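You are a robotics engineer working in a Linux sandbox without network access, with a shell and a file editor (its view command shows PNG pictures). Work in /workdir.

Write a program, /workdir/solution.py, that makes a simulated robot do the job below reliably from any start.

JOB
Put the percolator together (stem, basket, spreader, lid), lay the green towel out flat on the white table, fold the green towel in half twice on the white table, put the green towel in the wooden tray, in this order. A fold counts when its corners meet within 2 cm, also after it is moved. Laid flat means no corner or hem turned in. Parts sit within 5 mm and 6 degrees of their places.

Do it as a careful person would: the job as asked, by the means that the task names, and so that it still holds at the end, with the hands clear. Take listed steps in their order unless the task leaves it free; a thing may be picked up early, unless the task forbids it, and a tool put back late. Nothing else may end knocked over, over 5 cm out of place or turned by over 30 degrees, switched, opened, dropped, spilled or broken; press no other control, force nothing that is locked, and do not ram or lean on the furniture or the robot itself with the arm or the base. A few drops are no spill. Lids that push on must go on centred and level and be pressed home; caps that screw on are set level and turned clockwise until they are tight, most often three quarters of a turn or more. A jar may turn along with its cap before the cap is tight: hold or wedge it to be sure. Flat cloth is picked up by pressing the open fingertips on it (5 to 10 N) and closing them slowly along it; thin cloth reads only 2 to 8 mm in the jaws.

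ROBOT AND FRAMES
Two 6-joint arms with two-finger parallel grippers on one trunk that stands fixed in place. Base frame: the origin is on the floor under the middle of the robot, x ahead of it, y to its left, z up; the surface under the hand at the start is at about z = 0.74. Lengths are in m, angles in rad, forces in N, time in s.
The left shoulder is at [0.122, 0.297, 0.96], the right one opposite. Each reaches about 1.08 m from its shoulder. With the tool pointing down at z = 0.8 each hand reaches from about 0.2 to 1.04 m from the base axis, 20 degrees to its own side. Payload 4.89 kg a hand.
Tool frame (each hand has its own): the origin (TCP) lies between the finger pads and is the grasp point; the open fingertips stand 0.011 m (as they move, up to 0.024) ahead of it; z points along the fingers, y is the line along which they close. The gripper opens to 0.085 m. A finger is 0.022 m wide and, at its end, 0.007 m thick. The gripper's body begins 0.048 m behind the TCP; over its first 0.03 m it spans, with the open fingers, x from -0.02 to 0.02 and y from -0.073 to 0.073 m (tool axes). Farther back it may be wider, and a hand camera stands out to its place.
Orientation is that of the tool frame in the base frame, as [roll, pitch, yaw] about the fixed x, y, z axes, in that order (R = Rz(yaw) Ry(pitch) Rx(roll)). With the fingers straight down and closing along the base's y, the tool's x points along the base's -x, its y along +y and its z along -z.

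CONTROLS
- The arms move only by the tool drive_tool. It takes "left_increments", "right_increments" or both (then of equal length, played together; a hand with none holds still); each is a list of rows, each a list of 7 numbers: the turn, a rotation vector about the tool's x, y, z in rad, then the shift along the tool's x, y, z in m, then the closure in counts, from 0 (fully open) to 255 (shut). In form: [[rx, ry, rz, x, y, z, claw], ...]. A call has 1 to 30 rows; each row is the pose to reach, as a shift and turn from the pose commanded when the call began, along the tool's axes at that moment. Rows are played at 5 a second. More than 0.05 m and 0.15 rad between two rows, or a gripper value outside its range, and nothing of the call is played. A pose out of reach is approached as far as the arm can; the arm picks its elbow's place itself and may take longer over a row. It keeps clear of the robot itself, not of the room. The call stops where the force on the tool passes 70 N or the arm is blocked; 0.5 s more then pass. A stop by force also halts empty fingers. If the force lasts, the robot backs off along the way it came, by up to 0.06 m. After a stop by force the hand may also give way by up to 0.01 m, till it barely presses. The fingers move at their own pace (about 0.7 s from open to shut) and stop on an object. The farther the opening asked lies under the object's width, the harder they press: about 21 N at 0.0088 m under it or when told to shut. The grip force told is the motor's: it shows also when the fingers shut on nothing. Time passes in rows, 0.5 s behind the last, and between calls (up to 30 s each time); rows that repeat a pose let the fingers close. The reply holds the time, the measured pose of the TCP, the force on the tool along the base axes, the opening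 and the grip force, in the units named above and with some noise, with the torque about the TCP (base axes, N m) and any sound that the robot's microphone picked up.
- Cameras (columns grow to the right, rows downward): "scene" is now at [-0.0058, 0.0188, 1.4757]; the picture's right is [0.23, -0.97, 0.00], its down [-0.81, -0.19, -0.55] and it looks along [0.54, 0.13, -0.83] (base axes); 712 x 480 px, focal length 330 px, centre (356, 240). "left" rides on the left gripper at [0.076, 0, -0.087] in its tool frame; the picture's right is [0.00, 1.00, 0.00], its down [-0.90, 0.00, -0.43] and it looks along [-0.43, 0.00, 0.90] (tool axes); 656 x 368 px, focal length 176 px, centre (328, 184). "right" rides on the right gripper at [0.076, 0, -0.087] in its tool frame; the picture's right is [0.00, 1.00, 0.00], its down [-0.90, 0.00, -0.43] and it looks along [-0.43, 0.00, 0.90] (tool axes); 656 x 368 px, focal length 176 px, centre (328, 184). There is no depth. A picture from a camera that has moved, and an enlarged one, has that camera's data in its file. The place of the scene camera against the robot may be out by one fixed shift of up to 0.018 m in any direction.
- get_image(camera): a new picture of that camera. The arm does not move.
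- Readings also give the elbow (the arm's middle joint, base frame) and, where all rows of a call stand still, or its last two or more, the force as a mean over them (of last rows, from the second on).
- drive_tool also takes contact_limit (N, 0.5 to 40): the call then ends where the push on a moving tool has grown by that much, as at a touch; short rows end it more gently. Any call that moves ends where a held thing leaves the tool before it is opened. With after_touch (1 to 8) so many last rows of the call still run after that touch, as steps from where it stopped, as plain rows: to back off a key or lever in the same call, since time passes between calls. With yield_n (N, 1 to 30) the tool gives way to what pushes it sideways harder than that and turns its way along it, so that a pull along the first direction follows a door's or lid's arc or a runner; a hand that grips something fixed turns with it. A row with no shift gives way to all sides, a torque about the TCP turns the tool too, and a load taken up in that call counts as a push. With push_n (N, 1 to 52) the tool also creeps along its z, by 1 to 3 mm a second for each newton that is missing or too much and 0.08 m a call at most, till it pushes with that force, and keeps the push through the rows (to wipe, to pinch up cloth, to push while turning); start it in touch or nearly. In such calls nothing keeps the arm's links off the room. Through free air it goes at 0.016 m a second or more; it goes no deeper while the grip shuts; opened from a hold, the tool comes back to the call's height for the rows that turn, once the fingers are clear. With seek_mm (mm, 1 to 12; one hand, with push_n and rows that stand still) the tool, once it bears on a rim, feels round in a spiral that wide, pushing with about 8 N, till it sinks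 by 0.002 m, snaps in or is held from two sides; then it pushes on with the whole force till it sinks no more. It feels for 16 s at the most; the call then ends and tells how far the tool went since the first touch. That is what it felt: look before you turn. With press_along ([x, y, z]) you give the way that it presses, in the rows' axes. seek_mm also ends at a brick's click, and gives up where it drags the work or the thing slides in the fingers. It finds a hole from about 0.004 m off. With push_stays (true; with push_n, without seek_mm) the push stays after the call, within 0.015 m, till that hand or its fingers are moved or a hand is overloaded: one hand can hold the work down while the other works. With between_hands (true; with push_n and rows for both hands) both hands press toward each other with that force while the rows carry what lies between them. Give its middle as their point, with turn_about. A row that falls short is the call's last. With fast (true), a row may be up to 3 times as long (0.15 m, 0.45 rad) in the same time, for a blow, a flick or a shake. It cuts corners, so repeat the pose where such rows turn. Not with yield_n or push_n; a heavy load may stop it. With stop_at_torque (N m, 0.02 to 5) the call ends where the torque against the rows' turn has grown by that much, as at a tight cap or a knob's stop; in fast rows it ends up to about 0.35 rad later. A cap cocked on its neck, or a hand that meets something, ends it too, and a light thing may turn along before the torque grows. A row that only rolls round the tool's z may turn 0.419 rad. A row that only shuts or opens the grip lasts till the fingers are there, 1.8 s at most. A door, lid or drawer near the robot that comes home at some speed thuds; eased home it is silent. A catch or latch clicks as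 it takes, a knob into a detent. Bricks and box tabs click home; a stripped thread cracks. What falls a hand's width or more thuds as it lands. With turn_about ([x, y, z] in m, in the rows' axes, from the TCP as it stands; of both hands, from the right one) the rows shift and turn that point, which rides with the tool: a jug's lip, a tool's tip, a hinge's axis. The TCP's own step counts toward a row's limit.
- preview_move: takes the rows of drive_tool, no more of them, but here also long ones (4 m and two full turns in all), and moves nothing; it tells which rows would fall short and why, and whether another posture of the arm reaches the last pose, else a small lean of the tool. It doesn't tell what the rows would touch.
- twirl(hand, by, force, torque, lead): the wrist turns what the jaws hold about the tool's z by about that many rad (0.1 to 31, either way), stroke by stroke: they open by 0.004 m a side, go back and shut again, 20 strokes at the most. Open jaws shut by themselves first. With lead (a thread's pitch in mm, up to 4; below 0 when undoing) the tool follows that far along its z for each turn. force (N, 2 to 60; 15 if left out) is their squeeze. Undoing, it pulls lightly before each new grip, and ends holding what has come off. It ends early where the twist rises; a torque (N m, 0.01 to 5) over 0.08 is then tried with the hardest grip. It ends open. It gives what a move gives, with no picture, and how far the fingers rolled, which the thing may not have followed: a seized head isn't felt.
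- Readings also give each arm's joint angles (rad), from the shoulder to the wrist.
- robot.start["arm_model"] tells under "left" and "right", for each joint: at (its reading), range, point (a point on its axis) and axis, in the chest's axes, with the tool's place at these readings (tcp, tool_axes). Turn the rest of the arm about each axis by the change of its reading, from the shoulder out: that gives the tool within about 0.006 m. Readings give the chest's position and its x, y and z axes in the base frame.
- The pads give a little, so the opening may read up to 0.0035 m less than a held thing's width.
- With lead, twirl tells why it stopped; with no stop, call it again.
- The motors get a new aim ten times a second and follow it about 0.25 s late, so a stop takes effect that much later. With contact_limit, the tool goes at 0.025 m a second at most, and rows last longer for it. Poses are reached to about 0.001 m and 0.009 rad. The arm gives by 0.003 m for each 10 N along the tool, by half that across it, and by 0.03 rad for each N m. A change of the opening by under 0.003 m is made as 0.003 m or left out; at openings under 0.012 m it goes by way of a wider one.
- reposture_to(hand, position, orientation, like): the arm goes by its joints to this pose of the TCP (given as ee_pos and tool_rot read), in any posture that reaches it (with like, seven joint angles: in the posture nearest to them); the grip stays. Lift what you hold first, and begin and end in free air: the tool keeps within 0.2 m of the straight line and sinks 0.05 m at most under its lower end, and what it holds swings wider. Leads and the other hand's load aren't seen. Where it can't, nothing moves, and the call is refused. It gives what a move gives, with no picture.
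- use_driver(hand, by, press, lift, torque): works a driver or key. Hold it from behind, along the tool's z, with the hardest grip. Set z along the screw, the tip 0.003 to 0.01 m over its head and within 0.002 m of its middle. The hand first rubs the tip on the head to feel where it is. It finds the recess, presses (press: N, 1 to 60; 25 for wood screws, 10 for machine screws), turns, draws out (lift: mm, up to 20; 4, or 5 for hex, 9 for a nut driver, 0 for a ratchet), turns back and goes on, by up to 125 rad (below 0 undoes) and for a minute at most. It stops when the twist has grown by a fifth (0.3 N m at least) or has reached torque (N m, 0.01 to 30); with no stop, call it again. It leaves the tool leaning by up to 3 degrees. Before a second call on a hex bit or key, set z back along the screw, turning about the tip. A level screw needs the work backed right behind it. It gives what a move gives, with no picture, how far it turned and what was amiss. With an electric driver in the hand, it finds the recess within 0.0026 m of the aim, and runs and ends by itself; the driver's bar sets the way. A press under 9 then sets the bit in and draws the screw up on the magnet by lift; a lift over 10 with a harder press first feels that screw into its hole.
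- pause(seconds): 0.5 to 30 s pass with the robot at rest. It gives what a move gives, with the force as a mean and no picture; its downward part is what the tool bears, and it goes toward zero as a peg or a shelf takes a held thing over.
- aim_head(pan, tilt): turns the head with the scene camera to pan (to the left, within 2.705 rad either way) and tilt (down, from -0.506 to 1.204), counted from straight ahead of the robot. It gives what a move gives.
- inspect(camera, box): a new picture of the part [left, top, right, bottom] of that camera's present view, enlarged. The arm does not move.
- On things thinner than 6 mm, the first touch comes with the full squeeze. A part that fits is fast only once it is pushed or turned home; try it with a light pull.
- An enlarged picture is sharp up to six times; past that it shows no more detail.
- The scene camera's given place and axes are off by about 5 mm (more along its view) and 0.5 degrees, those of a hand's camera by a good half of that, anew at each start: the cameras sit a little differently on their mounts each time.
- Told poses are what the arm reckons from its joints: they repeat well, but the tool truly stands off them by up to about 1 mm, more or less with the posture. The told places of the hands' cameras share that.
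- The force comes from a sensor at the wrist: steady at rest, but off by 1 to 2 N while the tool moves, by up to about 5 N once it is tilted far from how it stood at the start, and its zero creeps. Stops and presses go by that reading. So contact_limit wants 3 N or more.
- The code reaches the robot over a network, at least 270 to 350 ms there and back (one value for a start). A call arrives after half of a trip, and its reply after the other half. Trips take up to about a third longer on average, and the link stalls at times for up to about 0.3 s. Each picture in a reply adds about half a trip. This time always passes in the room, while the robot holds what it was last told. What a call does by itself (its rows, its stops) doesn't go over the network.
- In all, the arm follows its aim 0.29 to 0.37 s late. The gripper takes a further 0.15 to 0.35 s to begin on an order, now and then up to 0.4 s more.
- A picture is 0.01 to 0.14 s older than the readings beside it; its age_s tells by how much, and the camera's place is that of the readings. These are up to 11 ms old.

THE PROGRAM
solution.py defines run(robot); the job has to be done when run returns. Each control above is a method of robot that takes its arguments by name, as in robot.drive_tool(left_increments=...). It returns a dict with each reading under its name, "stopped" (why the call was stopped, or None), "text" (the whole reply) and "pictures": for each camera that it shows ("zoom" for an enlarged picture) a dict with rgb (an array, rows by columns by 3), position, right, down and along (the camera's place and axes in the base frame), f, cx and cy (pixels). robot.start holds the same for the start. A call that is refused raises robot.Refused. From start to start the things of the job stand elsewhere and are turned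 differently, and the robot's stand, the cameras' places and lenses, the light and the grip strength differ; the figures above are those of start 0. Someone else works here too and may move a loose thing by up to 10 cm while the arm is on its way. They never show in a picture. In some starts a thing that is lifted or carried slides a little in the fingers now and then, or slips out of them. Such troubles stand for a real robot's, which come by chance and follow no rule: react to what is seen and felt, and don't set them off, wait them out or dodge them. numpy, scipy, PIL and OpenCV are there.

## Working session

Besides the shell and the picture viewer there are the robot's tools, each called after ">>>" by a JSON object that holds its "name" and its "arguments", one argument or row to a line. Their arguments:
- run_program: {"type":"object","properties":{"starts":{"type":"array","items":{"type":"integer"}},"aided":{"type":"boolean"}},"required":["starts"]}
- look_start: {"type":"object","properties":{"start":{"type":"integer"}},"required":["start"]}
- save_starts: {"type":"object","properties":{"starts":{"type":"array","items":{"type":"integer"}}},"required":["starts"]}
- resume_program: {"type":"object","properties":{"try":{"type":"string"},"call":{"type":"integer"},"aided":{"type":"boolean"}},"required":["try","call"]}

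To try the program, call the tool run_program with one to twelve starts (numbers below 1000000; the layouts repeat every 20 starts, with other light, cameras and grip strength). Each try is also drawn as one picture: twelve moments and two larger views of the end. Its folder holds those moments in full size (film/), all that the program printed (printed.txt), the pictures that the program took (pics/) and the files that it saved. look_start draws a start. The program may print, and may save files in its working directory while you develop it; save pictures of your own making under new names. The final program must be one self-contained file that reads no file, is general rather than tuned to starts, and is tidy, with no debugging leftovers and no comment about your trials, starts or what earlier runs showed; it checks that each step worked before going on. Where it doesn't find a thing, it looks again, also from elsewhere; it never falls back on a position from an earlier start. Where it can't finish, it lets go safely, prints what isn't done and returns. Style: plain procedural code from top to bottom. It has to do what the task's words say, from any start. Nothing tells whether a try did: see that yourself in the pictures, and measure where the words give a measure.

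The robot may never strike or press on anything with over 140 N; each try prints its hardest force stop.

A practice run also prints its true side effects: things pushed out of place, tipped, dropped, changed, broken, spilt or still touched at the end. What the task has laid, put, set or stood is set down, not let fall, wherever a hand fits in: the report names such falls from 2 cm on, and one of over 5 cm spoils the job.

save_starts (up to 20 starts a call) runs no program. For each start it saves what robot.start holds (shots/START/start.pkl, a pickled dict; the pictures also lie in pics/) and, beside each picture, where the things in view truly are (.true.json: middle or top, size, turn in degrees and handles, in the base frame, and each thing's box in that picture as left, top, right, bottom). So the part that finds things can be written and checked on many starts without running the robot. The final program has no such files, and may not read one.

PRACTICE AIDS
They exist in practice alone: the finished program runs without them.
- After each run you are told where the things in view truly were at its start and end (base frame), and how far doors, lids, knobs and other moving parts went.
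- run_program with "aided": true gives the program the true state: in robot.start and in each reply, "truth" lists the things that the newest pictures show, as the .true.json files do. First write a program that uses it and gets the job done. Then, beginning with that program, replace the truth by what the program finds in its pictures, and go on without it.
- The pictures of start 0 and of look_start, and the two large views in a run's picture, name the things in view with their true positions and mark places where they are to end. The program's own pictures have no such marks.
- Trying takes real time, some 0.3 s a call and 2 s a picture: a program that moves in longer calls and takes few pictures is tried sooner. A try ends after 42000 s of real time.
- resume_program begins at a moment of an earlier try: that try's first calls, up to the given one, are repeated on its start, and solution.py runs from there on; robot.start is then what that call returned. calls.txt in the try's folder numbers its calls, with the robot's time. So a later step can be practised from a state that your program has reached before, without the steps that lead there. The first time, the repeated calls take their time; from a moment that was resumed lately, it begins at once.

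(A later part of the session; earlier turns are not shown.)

View /workdir/tmp/a.png

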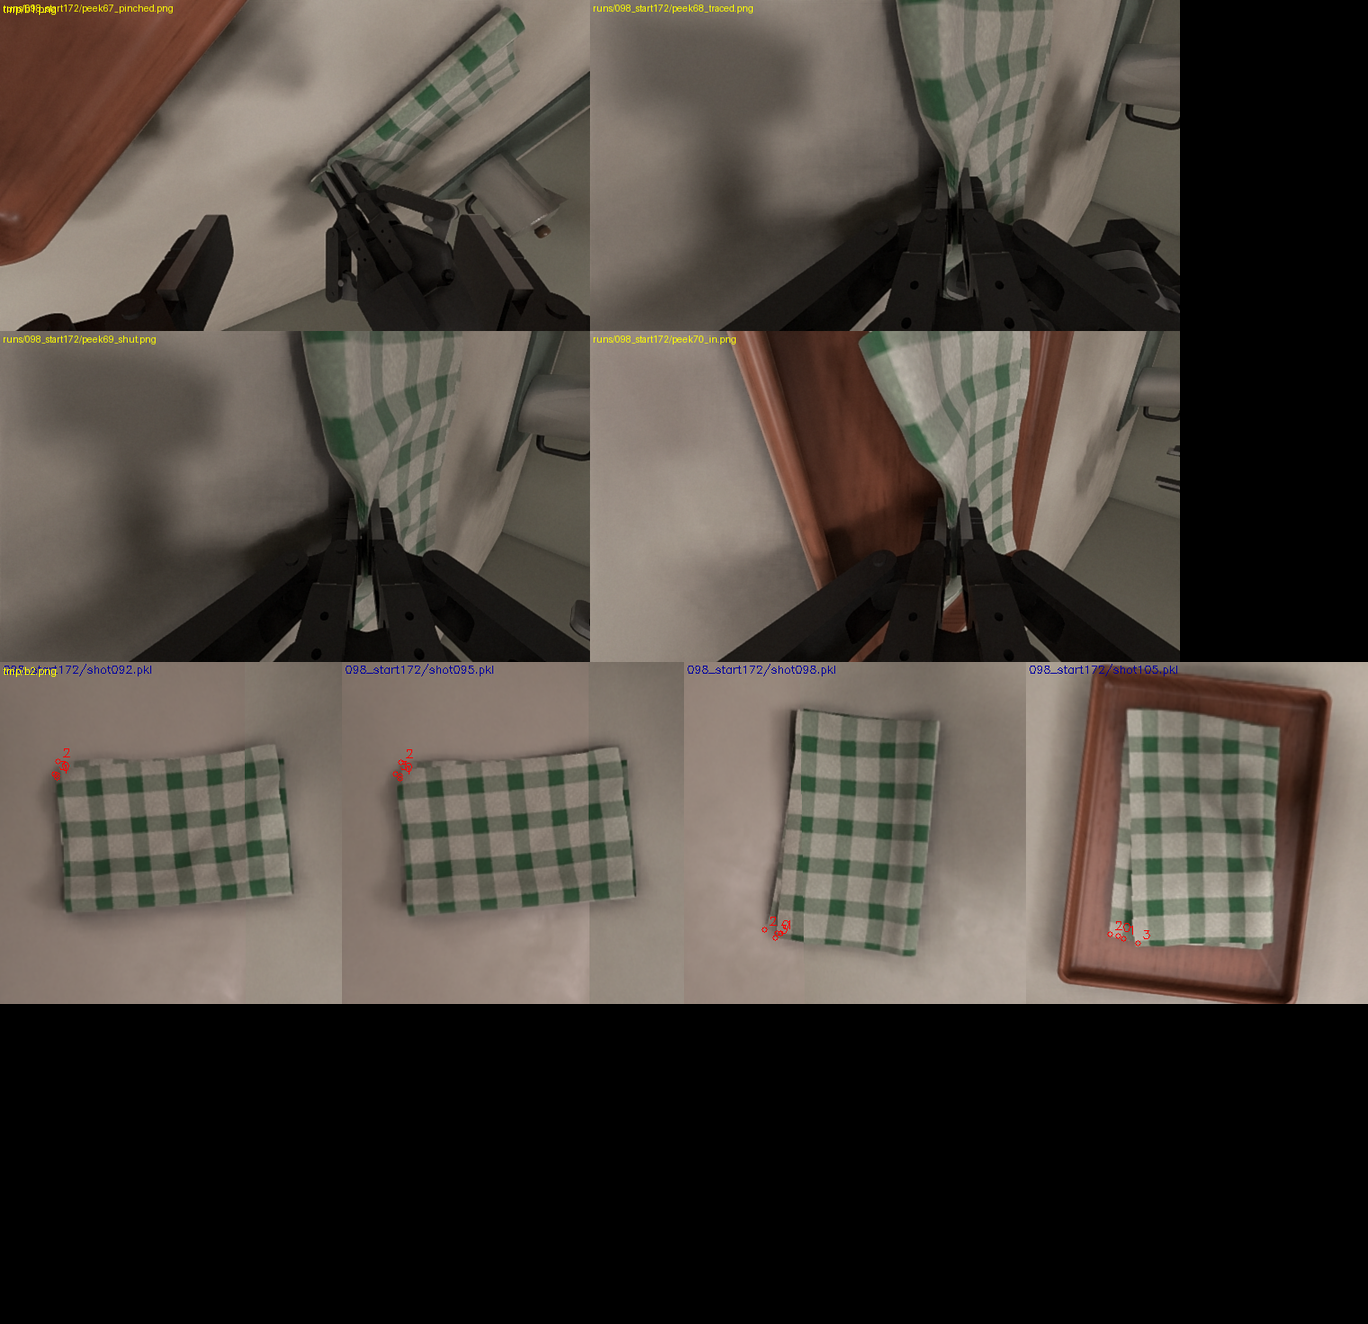

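```bash
cd /workdir && wc -l src/*.py && cat src/a_motion.py && cat src/e_cloth_moves.py
```

```text
   253 src/a_motion.py
   260 src/b_seeing.py
   274 src/c_percolator.py
   113 src/c_stem.py
   158 src/d_cloth_seeing.py
   297 src/e_cloth_moves.py
    83 src/e_hems.py
   218 src/f_flatten.py
   250 src/g_fold.py
    51 src/z_run.py
  1957 total
"""Puts the percolator together, lays the green towel flat, folds it twice and puts it in the tray.

A hand's pose is [x, y, z, yaw, lean x, lean y]: at yaw 0 the jaws close along y and the camera stands
on the robot's side; the lean is the way and the angle that the fingertips swing from straight down.
"""
import math
import re

import cv2
import numpy as np
from scipy.optimize import least_squares
from scipy.signal import fftconvolve
from scipy.spatial.distance import cdist
from scipy.spatial.transform import Rotation as Rot

HANDS = ('left', 'right')
SIDE = {'left': 1, 'right': -1}
TABLE = 0.74
FLIP = np.diag([-1.0, 1.0, -1.0])
UP = np.array([0.0, 0.0, 1.0])
QUARTER = math.pi / 2
CORNERS = np.array([[-1, -1], [1, -1], [1, 1], [-1, 1]])

S = {}  # the robot, its last readings, the poses last asked for, and what has been found


class Unfinished(Exception):
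    """A step could not be done."""


# ---------------------------------------------------------------- geometry

def unit(v):
    return np.asarray(v, float) / max(np.linalg.norm(v), 1e-9)


def wrap(a):
    return (a + np.pi) % (2 * np.pi) - np.pi


def heading(a):
    return np.array([math.cos(a), math.sin(a)])


def bearing(v):
    return math.atan2(v[1], v[0])


def perp(v):
    return np.array([-v[1], v[0]])


def apart(a, b):
    return float(np.linalg.norm(np.asarray(a) - b))


def pose(xy, z, yaw=0.0, lean=(0.0, 0.0)):
    return np.array([xy[0], xy[1], z, yaw, lean[0], lean[1]], float)


def axes(q):
    return cv2.Rodrigues(np.array([q[5], -q[4], 0]))[0] @ cv2.Rodrigues(q[3] * UP)[0] @ FLIP


def pose_of(position, R, near_yaw):
    sideways = np.hypot(R[0, 2], R[1, 2])
    lean = R[:2, 2] * math.atan2(sideways, -R[2, 2]) / max(sideways, 1e-9)
    level = Rot.from_rotvec([-lean[1], lean[0], 0]).as_matrix() @ R @ FLIP
    return np.array([*position, near_yaw + wrap(bearing(level[:, 0]) - near_yaw), *lean])


def shifted(q, d):
    return q + np.pad(np.asarray(d, float), (0, 6 - len(d)))


def at_height(q, z):
    return shifted(q, [0, 0, z - q[2]])


def inset(box, xy):
    """How far points lie inside a rectangle; below zero outside it."""
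    u = heading(box['turn'])
    d = np.asarray(xy) - box['at']
    return np.minimum(box['size'][0] / 2 - np.abs(d @ u), box['size'][1] / 2 - np.abs(d @ perp(u)))


# ---------------------------------------------------------------- the arms' bodies

def arm_points(hand, q):
    """The arm's base, the forearm's end, the wrist's two bends, and the bearing of the arm's plane."""
    base = np.array([0.06, 0.42 * SIDE[hand], 0.96])
    z = axes(q)[:, 2]
    wrist = q[:3] - 0.242 * z
    d = wrist - base
    swing = bearing(d) + SIDE[hand] * math.asin(min(1, 0.1333 / np.hypot(d[0], d[1])))
    n = np.append(perp(heading(swing)), 0)
    bend = wrist - 0.0997 * unit(np.cross(z, n))
    return base, bend + SIDE[hand] * 0.1333 * n, bend, wrist, swing


def body(hand, q):
    """The arm at this pose as a set of balls: their centres and radii."""
    base, end, bend, wrist, swing = arm_points(hand, q)
    n, d, far = np.append(perp(heading(swing)), 0), unit(end - base), apart(end, base)
    along = (far ** 2 + 0.425 ** 2 - 0.392 ** 2) / (2 * far)
    up = np.cross(d, n)
    elbow = base + along * d + math.sqrt(max(0.425 ** 2 - along ** 2, 0)) * up * np.sign(up[2])
    inner, p, (x, y, z) = -SIDE[hand] * n, q[:3], axes(q).T
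    links = [(base + 0.138 * inner, elbow + 0.138 * inner, 0.062), (elbow + 0.138 * inner, elbow, 0.062),
             (elbow, end, 0.045), (end - 0.02 * inner, bend, 0.045), (bend, wrist, 0.045),
             (wrist - 0.02 * z, p - 0.09 * z, 0.045), (p - 0.06 * z - 0.045 * y, p - 0.06 * z + 0.045 * y, 0.028),
             (p - 0.04 * z, p + 0.01 * z, 0.016), (p - 0.11 * z, p - 0.09 * z + 0.08 * x, 0.02)]
    t = np.linspace(0, 1, 12)[:, None]
    return np.concatenate([a + t * (b - a) for a, b, _ in links]), np.repeat([r for _, _, r in links], len(t))


def room(hand, q):
    """The least of the arm's margins at this pose: to the walls, the table, the tray, the finished percolator, the chest, its own base and its joints' ends."""
    base, end, bend, wrist, swing = arm_points(hand, q)
    centres, radii = body(hand, q)
    u = heading(S['table']['turn'])
    along_edges = (centres[:, :2] - S['table']['at']) @ np.array([u, perp(u)]).T
    walls = (S['table']['size'] / 2 + 0.005 - along_edges - radii[:, None]).min()
    near = apart(wrist[:2], base[:2]) - np.interp(q[2], [0.8, 0.95], [0.275, 0.225])
    pot = off_pot(centres, radii, 0.07, 0.165) if S.get('assembled') else 1.0
    table = min(bend[2], wrist[2]) - TABLE - 0.08
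    tray = (np.hypot(np.minimum(inset(S['tray'], centres[:, :2]), 0), np.maximum(centres[:, 2] - TRAY_RIM, 0)) - radii)[radii >= 0.02].min()
    chest = (np.hypot(np.maximum(centres[24:, 0] - 0.15, 0), np.maximum(np.abs(centres[24:, 1]) - 0.17, 0)) - radii[24:]).min()
    roll = q[3] - swing + wrap(bearing((bend - wrist) @ axes(q)) - q[3] + swing)
    return min(walls, table, tray, pot, chest, near, 0.82 - apart(end, base), 0.2 * (3.05 - abs(roll)))


def off_pot(centres, radii, radius, height):
    beside, over = np.linalg.norm(centres[:, :2] - S['pot'][:2], axis=1) - radius, centres[:, 2] - S['pot'][2] - height
    return (np.hypot(np.maximum(over, 0), np.maximum(beside, 0)) - radii).min()


def margin(poses):
    """The least room of the hands given, and of their arms to each other; crossed arms need more."""
    left, right = [poses.get(h, S['asked'][h]) for h in HANDS]
    (a, ra), (b, rb) = body('left', left), body('right', right)
    gap = (cdist(a, b) - ra[:, None] - rb).min() - np.interp(right[1] - left[1], [0.05, 0.15], [0.008, 0.04])
    return min(gap, *(room(h, q) for h, q in poses.items()))


def room_beside(hand, q):
    return margin({hand: q})


def within_reach(hand, q, free=room):
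    """The nearest pose at the same height that leaves the arm room."""
    for r in np.arange(0, 0.4, 0.015):
        q_best = max((shifted(q, r * heading(a)) for a in np.arange(8 if r else 1) * np.pi / 4), key=lambda p: free(hand, p))
        if free(hand, q_best) >= 0.02:
            break
    return q_best


# ---------------------------------------------------------------- moving

def measured(hand):
    r = S['last']
    R = Rot.from_euler('xyz', r[hand + '_tool_rot']).as_matrix()
    return pose_of(r[hand + '_ee_pos'], R, -SIDE[hand] * r[hand + '_joint angles'][0])


def here(hand):
    return S['asked'][hand].copy()


def opening(hand):
    return S['last'][hand + '_gripper_width']


def fingertips(width):
    """How far the fingertips stand ahead of the TCP at this opening."""
    return math.sqrt(0.0572 ** 2 - (width / 2 - 0.005) ** 2) - 0.0327


def rows_for(q0, path):
    R0 = axes(q0)
    return [[*map(float, Rot.from_matrix(R0.T @ axes(q)).as_rotvec()), *map(float, R0.T @ (q[:3] - q0[:3])),
             float(np.clip(255 * (1 - width / 0.0853), 0, 255))] for q, width in path]


def play(paths, again=3, **options):
    """Plays a list of (pose, opening) for each hand given. True if they all arrived."""
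    n = max(len(path) for path in paths.values())
    paths = {h: path + path[-1:] * (n - len(path)) for h, path in paths.items()}
    for i in range(0, n, 30):
        part = {h: path[i:i + 30] for h, path in paths.items()}
        S['last'] = S['robot'].drive_tool(**{h + '_increments': rows_for(here(h), part[h]) for h in part}, **options)
        arrived = not S['last']['stopped']
        for h in part:
            q, S['width'][h] = part[h][-1][0].copy(), part[h][-1][1]
            m = measured(h)
            off, turned = apart(m[:3], q[:3]), np.abs(m[3:] - q[3:]).max()
            arrived = arrived and (off < 0.01 or 'push_n' in options) and turned < 0.06
            if S['last']['stopped'] or 'push_n' in options or off > 0.002:
                q[:3] = m[:3]
            if turned > 0.02:
                q[3:] = m[3:]
            S['asked'][h] = q
        if not arrived:
            dbg('  stopped:', (S['last']['stopped'] or 'short ' + ' '.join(l for l in S['last']['text'].split('\n') if not l.startswith(('left_', 'right_', 'clock', 'chest', 'head', 'left joints', 'right joints'))))[:150], off, turned)
            lost = re.search(r'row (\d+) \((left|right) hand\).* left the tool', S['last']['stopped'] or '')
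            if lost and again and S.get('assembled') and has_cloth(lost[2]):  # cloth has only settled in the jaws
                return play({h: path[i + int(lost[1]) - 1:] for h, path in paths.items()}, again - 1, **options)
            return False
    return True


def move(goals, width=None, step=0.045, turn=0.13, hold=0, **options):
    """Moves each hand given through its pose or poses, all hands in step. True if they arrived."""
    goals = {h: np.atleast_2d(g) for h, g in goals.items()}
    now, paths = {h: here(h) for h in goals}, {h: [] for h in goals}
    for k in range(max(len(g) for g in goals.values())):
        way = {h: g[min(k, len(g) - 1)] - now[h] for h, g in goals.items()}
        n = max(1, *(math.ceil(max(np.linalg.norm(d[:3]) / step, np.linalg.norm(d[3:]) / turn) - 1e-6) for d in way.values()))
        for h in goals:
            paths[h] += [(now[h] + way[h] * j / n, S['width'][h] if width is None else width) for j in range(1, n + 1)]
            now[h] = now[h] + way[h]
    return play({h: path + path[-1:] * hold for h, path in paths.items()}, **options)


def travel(hand, q, over, **options):
    """Goes to a pose by way of this height at least."""
    q0 = here(hand)
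    return move({hand: [at_height(q0, max(q0[2], over)), at_height(q, max(q[2], over)), q]}, **options)


def set_jaws(hand, width):
    move({hand: here(hand)}, width=width, hold=1)


def parking(hand):
    return within_reach(hand, pose((0.42, 0.45 * SIDE[hand]), 1.05, -SIDE[hand] * QUARTER / 2))


def park(hand):
    travel(hand, parking(hand), 1.0, width=0.085)


def begin(robot):
    S.update(robot=robot, last=robot.start, lens={}, mount={h: np.zeros(6) for h in HANDS})
    S['asked'] = {h: measured(h) for h in HANDS}
    S['width'] = {h: opening(h) for h in HANDS}
    for h in HANDS:
        pic, q = robot.start['pictures'][h], measured(h)
        R = axes(q)
        S['lens'][h] = dict(pic, position=R.T @ (pic['position'] - q[:3]), **{k: R.T @ pic[k] for k in ('right', 'down', 'along')})




# ---------------------------------------------------------------- handling cloth
# A hold tells how the cloth is carried: 'way' is the bearing along which it would be laid down, with the cloth
# trailing behind; 'hands' gives each hand's distance to the left of that line, and its yaw counted from it.

SHUT = fingertips(0)


def pointing(xy, height, yaw, lean):
    """The pose with the shut fingertips this high over a point."""
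    q = pose(xy, TABLE + height, yaw, lean)
    return shifted(q, -SHUT * axes(q)[:, 2])


def reaching(hand, xy, height, yaw, most=1.3):
    """The pose with the shut fingertips this high over a point, leaning no more than the arm needs."""
    outward, best = unit(xy - np.array([0.06, 0.42 * SIDE[hand]])), (-9, None)
    for lean in np.arange(0, most + 0.01, 0.13):
        q = pointing(xy, height, yaw, lean * outward * (1 if apart(xy, [0.06, 0.42 * SIDE[hand]]) > 0.45 else -1))
        best = max(best, (room(hand, q), q), key=lambda b: b[0])
        if best[0] >= 0.025:
            break
    return best[1]


def tip(hand):
    return here(hand)[:3] + SHUT * axes(here(hand))[:, 2]


def holding(hold, middle, height, way, most=1.3):
    """The hands' poses in a hold, as far as their wrists can roll."""
    poses = {}
    for h, (beside, yaw) in hold['hands'].items():
        xy = middle + beside * perp(heading(way))
        swing = arm_points(h, pose(xy, TABLE))[4]
        poses[h] = reaching(h, xy, height, np.clip(way + yaw, swing - 2.85, swing + 2.85) if abs(way + yaw - swing) < 3.7 else way + yaw, most)
    return poses


def present_hold(hands, way):
    middle = np.mean([tip(h)[:2] for h in hands], 0)
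    return {'way': way, 'middle': middle, 'hands': {h: ((tip(h)[:2] - middle) @ perp(heading(way)), here(h)[3] - way) for h in hands}}


def reverse(hold):
    return dict(hold, way=hold['way'] + np.pi, hands={h: (-beside, yaw - np.pi) for h, (beside, yaw) in hold['hands'].items()})


def lay_profile(length, last):
    """Distances still to go and heights, for laying down cloth that hangs this long: it brushes the table, and is then paid out."""
    rest = (length - 0.047 - last) / 0.88
    steps = [(rest + 0.14, length + 0.02), (rest + 0.12, length), (rest + 0.06, length - 0.017), (rest, length - 0.047)]
    return steps + [(rest * t, last + 0.88 * rest * t) for t in (0.67, 0.33, 0)]


def plan_lay(holds, length, width, wish, last):
    """The best of these holds, with the way and the end point for laying cloth on the bare table, and the poses that do it.
    wish gives a further cost for the laid cloth's middle and way."""
    profile, options = lay_profile(length, last), []
    widest = max(width, *(2 * abs(beside) for beside, _ in holds[0]['hands'].values()))
    ends = np.mgrid[0.3:0.95:0.025, -0.5:0.6:0.02].reshape(2, -1).T
    along, across = [t.reshape(-1, 1) for t in np.mgrid[0:1:9j, -0.5:0.5:7j]]
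    for way in np.arange(24) * np.pi / 12:
        u = heading(way)
        clear = clear_of_things(ends[:, None] + across * width * perp(u) + (0.035 - along * (length + 0.035)) * u).min(1)
        swept = ends[:, None] + across * widest * perp(u) - along * profile[0][0] * u
        off = np.minimum(np.linalg.norm(swept - S['pot'][:2], axis=2) - 0.1, inset(S['table'], swept) - 0.01).min(1)
        cost = 30 * np.maximum(0, 0.025 - clear) + 30 * np.maximum(0, -off) + 2 * np.maximum(0, -clear_of_things(swept).min(1)) + wish(ends - length / 2 * u, way)
        for hold in holds:
            turn = wrap(way - hold['way'])
            options += [(cost[k] + 0.03 * abs(turn), hold, hold['way'] + turn, ends[k]) for k in np.argsort(cost)[:60:4]]
    best = (np.inf,)
    for cost, hold, way, end in sorted(options, key=lambda o: o[0]):
        if cost >= best[0]:
            break
        start, keys = end - profile[0][0] * heading(way), []
        steps = [(end - s * heading(way), height, way, 1.3 if s else 0.53) for s, height in profile]
        steps[:0] = [(hold['middle'] + t * (start - hold['middle']), profile[0][1], hold['way'] + t * (way - hold['way'])) for t in (0.2, 0.4, 0.6, 0.8)]
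        for step in steps[::-1]:
            keys.insert(0, holding(hold, *step))
            cost += 30 * max(0, 0.02 - margin(keys[0])) + (0.02 if keys[1:] else 0.5) * max(np.hypot(*q[4:]) for q in keys[0].values())
            if cost >= best[0]:
                break
        else:
            best = (cost, keys, end, way)
    return best


def routes_to(goals):
    """Ways for empty hands to reach their poses, the plainest first: together, one after the other, or after backing away from each other."""
    high, rest = [{h: at_height(q, max(q[2], 1.0)) for h, q in poses.items()} for poses in (goals, {h: here(h) for h in goals})]
    yield from ([goals], [rest, high, goals])
    aside, orders = {h: parking(h) for h in goals}, (HANDS, HANDS[::-1])
    for steps in ([high, high], [aside, high, high], [aside, aside, high, high]):
        yield from ([rest] + [{h: step[h]} for h, step in zip(2 * order, steps) if h in goals] + [goals] for order in orders)
    for k, d in enumerate(np.random.default_rng(0).uniform([-0.35, -0.25, 0], [0.1, 0.25, 0.12], (400, 2, 3))):
        order = [h for h in orders[k % 2] if h in goals]
        yield [{h: shifted(here(h), back)} for h, back in zip(order, d[:1 + (k > 150)])] + [{h: aside[h]} for h in order] + [high, goals]


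def bring(goals, width=0.085):
    """Takes empty hands to their poses by a way that keeps them clear. True if they arrived."""
    low = {h: at_height(here(h), TABLE + 0.12) for h in goals if here(h)[2] < TABLE + 0.12}
    if low and margin(low) > -0.008:
        move(low)
    most, best = -0.008, None
    for k, legs in enumerate(routes_to(goals)):
        now, least, keys = {h: here(h) for h in goals}, 0.015, []
        for leg in legs:
            for t in np.arange(1, 9 if leg is not goals else 8) / 8:
                least = min(least, margin({**now, **{h: now[h] + t * (q - now[h]) for h, q in leg.items()}})) if least > most else least
            keys.append(now := {**now, **leg})
        if least > most:
            most, best = least, keys
        if most >= (0.015 if k < 7 else 0.002):
            break
    return bool(best) and follow(best, width=width)


def pinch(hand, q, width, force, floor=TABLE, toward=(0.0, 0.0)):
    """Presses the open fingertips on the cloth and closes them slowly along it; the finger on the side toward stays where it is."""
    if move({hand: [at_height(q, floor + 0.07), at_height(q, floor + fingertips(width) + 0.005)]}, width=width, step=0.025):
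        move({hand: here(hand)}, hold=4, push_n=min(force, 8))
        for _ in range(4):
            if play({hand: [(shifted(here(hand), (width - w) / 2 * np.array(toward)), w) for w in (*np.arange(width, 0.019, -0.0065), 0.016)]}, push_n=force):
                break
            width = opening(hand)
        for _ in range(2):
            if move({hand: shifted(here(hand), 0.3 * opening(hand) * np.array(toward))}, width=0.0, push_n=force):
                break
    dbg_pinched([hand])


def has_cloth(*hands):
    return all(0.0012 < opening(h) < 0.025 for h in hands)


def open_out(ways, width):
    """Lets go just over the table, each hand giving way so that its pleat opens toward that side."""
    play({h: [(jaws_over(pointing(tip(h)[:2] + 0.3 * w * way, 0.002 + 0.008 * np.hypot(*here(h)[4:]), here(h)[3], here(h)[4:]), w, UP), w) for w in np.linspace(0, width, 6)]
          for h, way in ways.items()})
    move({h: shifted(here(h), 0.08 * UP) for h in ways})


def jaws_over(q, width, kept=1.0):
    """For a leaning hand, the pose with the jaws this wide that keeps the lower fingertip, along the kept axes, where it is with them shut."""
    _, y, z = axes(q).T
    return shifted(q, kept * (width / 2 * y * np.sign(y[2]) + (SHUT - fingertips(width)) * z))


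def slip_off(hand):
    """If a leaning hand is shut, opens it low down, and draws its lower finger out from under the cloth."""
    if S['width'][hand] < 0.012:
        if tip(hand)[2] > TABLE + 0.04:
            move({hand: shifted(here(hand), (TABLE + 0.02 + 0.02 * (clear_of_things(tip(hand)[:2]) < 0.04) - tip(hand)[2]) * UP)}, step=0.02)
        play({hand: [(jaws_over(here(hand), w), w) for w in (0, 0.015, 0.03, 0.03)]})
        move({hand: [shifted(here(hand), [*(-s * unit(here(hand)[4:])), z]) for s, z in ((0.035, 0.012), (0.05, 0.08))]}, step=0.015)


def follow(keys, **options):
    return move({h: [key[h] for key in keys] for h in keys[0]}, **options)


def lay(holds, length, width, wish, last):
    """Lifts the held cloth till it hangs, carries it to a free place and lays it down. Gives the way it was laid, or None."""
    cost, keys, end, way = plan_lay(holds, length, width, wish, last)
    dbg('  lay', cost, 'end', end, 'way', way, 'margin', min(margin(key) for key in keys))
    if min(margin(key) for key in keys) > 0 and follow(keys[:5], step=0.035, turn=0.1, hold=4) and has_cloth(*keys[0]):
        dbg_scene('hanging')
        if follow(keys[5:], step=0.025, turn=0.1, hold=1) and has_cloth(*keys[0]):
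            dbg_scene('laid')
            return way
    return None


def put_down(hands=HANDS):
    """Lowers whatever these hands hold onto the table and lets go."""
    hands = [h for h in hands if S['width'][h] < 0.012]
    if hands:
        low = {h: reaching(h, tip(h)[:2], 0.02 + 0.03 * (clear_of_things(tip(h)[:2]) < 0.04), here(h)[3]) for h in hands}
        move(next((key for key in ({h: q + t * (here(h) - q) for h, q in low.items()} for t in np.arange(0, 1, 0.1)) if margin(key) > 0), {h: here(h) for h in hands}), step=0.03)
        move({h: here(h) for h in hands}, width=0.05, hold=2)
        move({h: shifted(here(h), 0.1 * UP) for h in hands})


def stretch(hold):
    """Draws the two hands apart till the cloth between them is taut. Gives the hold as it then is."""
    def spread(span):
        return dict(hold, hands={h: (math.copysign(span / 2, beside), yaw) for h, (beside, yaw) in hold['hands'].items()})
    span = apart(tip('left')[:2], tip('right')[:2])
    spots = [(S['middle'] + [dx, 0], hold['way'] + turn) for turn in np.radians(np.arange(-90, 91, 15)) for dx in (0, -0.05, 0.05)]

    def cost(middle, way):
        steps = [(span, hold['middle'] + t * (middle - hold['middle']), hold['way'] + t * (way - hold['way'])) for t in (0.5, 1)] + [(0.53, middle, way)]
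        return abs(way - hold['way']) + apart(middle, S['middle']) + 100 * sum(max(0, 0.025 - margin(holding(spread(d), m, 0.2, w, 0.4))) for d, m, w in steps)
    middle, way = min(spots, key=lambda spot: cost(*spot))
    keys = [holding(hold, hold['middle'] + t * (middle - hold['middle']), height, hold['way'] + t * (way - hold['way']), 0.4) for t, height in ((0, 0.1), (0.5, 0.2), (1, 0.2))]
    if min(margin(key) for key in keys) < -0.005 or not follow(keys, step=0.03, turn=0.1, hold=2):
        return hold, 0.0
    dbg_scene('slack')
    move(holding(spread(0.55), middle, 0.2, way, 0.4), step=0.005, contact_limit=3)
    span = apart(tip('left')[:2], tip('right')[:2])
    dbg('  taut', span, S['last']['left_force'], S['last']['right_force'], '%.4f %.4f' % (opening('left'), opening('right')))
    dbg_scene('taut')
    return dict(spread(span - 0.012), middle=middle, way=way), span


def placed(point, stop):
    """Where a point, given in a rectangle's own axes, lies with the rectangle at [x, y, turn]."""
    return stop[:2] + np.asarray(point) @ np.array([heading(stop[2]), perp(heading(stop[2]))])


def lying(size, stop):
    """A rectangle at [x, y, turn], with its corners counter-clockwise from the near right one."""
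    return {'at': stop[:2], 'turn': stop[2], 'size': size, 'corners': placed(CORNERS * size / 2, stop)}


def between(stops):
    """A way through these stops, [x, y, turn] each, in short steps."""
    steps = [np.linspace(a, b, math.ceil(max(apart(a[:2], b[:2]) / 0.06, abs(a[2] - b[2]) / 0.16, 0.1)) + 1)[1:] for a, b in zip(stops, stops[1:])]
    return np.concatenate([stops[:1], *steps])


def push_along(keys, width):
    """Presses the fingertips lightly on the cloth and takes it along through these poses. True if they got there."""
    if min(margin(key) for key in keys) < 0 or not bring({h: at_height(q, TABLE + 0.08) for h, q in keys[0].items()}, width):
        return False
    move({h: shifted(q, 0.005 * UP) for h, q in keys[0].items()}, step=0.02)
    arrived = move({h: here(h) for h in keys[0]}, hold=4, push_n=4)
    arrived = arrived and follow([{h: at_height(q, here(h)[2]) for h, q in key.items()} for key in keys[1:]], step=0.015, turn=0.08, hold=1, push_n=4)
    move({h: shifted(here(h), 0.06 * UP) for h in keys[0]})
    return arrived


def slide(box, stops, keep_in, lead=0.0):
    """Slides flat cloth through these stops under the fingertips of both hands, which stand about this far ahead of its middle. True if it got there."""
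    path, options = between(np.array([[*box['at'], box['turn']], *stops])), []
    ahead = lead * heading(bearing(path[-1] - path[0]) - box['turn']) * [1, 0]
    for middle in np.mgrid[-0.12:0.13:0.03, -0.09:0.1:0.03].reshape(2, -1).T:
        for half in (r * heading(a) for r in (0.08, 0.1, 0.13, 0.16) for a in np.arange(16) * np.pi / 8):
            if np.all(np.abs(middle) + np.abs(half) < box['size'] / 2 - keep_in):
                options += [(1.5 * apart(middle, ahead) - np.linalg.norm(half) + 0.01 * abs(yaw), middle, half, yaw) for yaw in (0, -QUARTER)]
    best, level = (np.inf,), (path[:, 2].min() + path[:, 2].max()) / 2
    for cost, middle, half, yaw in sorted(options, key=lambda o: o[0]):
        keys = [{h: pose(placed(middle + SIDE[h] * half, stop), TABLE + SHUT + 0.001, stop[2] - level + SIDE[h] * yaw) for h in HANDS} for stop in path]
        for key in keys[-1:] + keys[::3] + keys[1::3] + keys[2::3]:
            if cost < best[0]:
                cost += 30 * max(0, 0.015 - margin(key), *(0.03 - inset(S['table'], q[:2]) for q in key.values())) + 5 * max(0, 0.08 + key['right'][1] - key['left'][1])
        best = min(best, (cost, keys), key=lambda b: b[0])
    cost, keys = best
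    dbg('  slide', cost, path[0], *stops, 'hands', *[keys[0][h][:4] for h in HANDS])
    return push_along(keys, 0.0)


def shift(box, at, turn, keep_in):
    """Slides flat cloth to a place and turn, turning it where it has room. Gives its rectangle, or None."""
    rim = np.concatenate([rectangle(box['size'])[0][::12, :2], box['size'] / 2 * CORNERS])

    def cost(spot):
        swept = np.array([placed(rim, stop) for stop in between(np.array([[*box['at'], box['turn']], [*spot, box['turn']], [*spot, turn], [*at, turn]]))])
        return apart(spot, box['at']) + apart(spot, at) + 30 * np.maximum(0, 0.012 - clear_of_things(swept)).max(1).sum()
    spot = min((S['middle'] * [0, 1] + d for d in np.mgrid[0.5:0.79:0.02, -0.06:0.061:0.01].reshape(2, -1).T), key=cost)
    turns = np.linspace(box['turn'], turn, 2 + (abs(turn - box['turn']) > 1.9))
    for step in turns[1:]:
        if not slide(box, [[*spot, box['turn']], [*spot, step]] + [[*at, turn]] * int(step == turns[-1]), keep_in):
            return None
        box = dict(box, at=spot, turn=step)
    return dict(box, at=np.array(at))


def other(hand):
    return HANDS[hand == 'left']


def still_there(hand, cloth, xy):
    """Whether the cloth under the hand still lies as it did in the map."""
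    now = dye_map([picture(hand, np.append(xy, TABLE), 0.1)])
    patch = xy + np.mgrid[-0.06:0.06:41j, -0.06:0.06:41j].T
    seen = (dye_at(now, patch, 'known') > 0.99) & (dye_at(cloth, patch, 'known') > 0.99)
    new = dye_at(now, patch)[seen]
    alike = max((new * old).sum() / (0.5 * (new * new + old * old).sum() + 1e-6) for old in (dye_at(cloth, patch + d)[seen] for d in 0.003 * np.mgrid[-1:2, -1:2].reshape(2, -1).T))
    dbg('  still there', alike, seen.mean())
    return alike > 0.75


def take_hold(hand, q, cloth=None):
    """Pinches at this pose; with a map, only if the cloth still lies so. True if the hand then holds cloth."""
    if not bring({hand: at_height(q, TABLE + 0.11)}) or cloth and not still_there(hand, cloth, q[:2]):
        return False
    for width, force in ((0.045, 7), (0.06, 10)):
        pinch(hand, q, width, force)
        move({hand: shifted(here(hand), 0.012 * UP)})
        if has_cloth(hand):
            return True
        set_jaws(hand, width)
    return False
```

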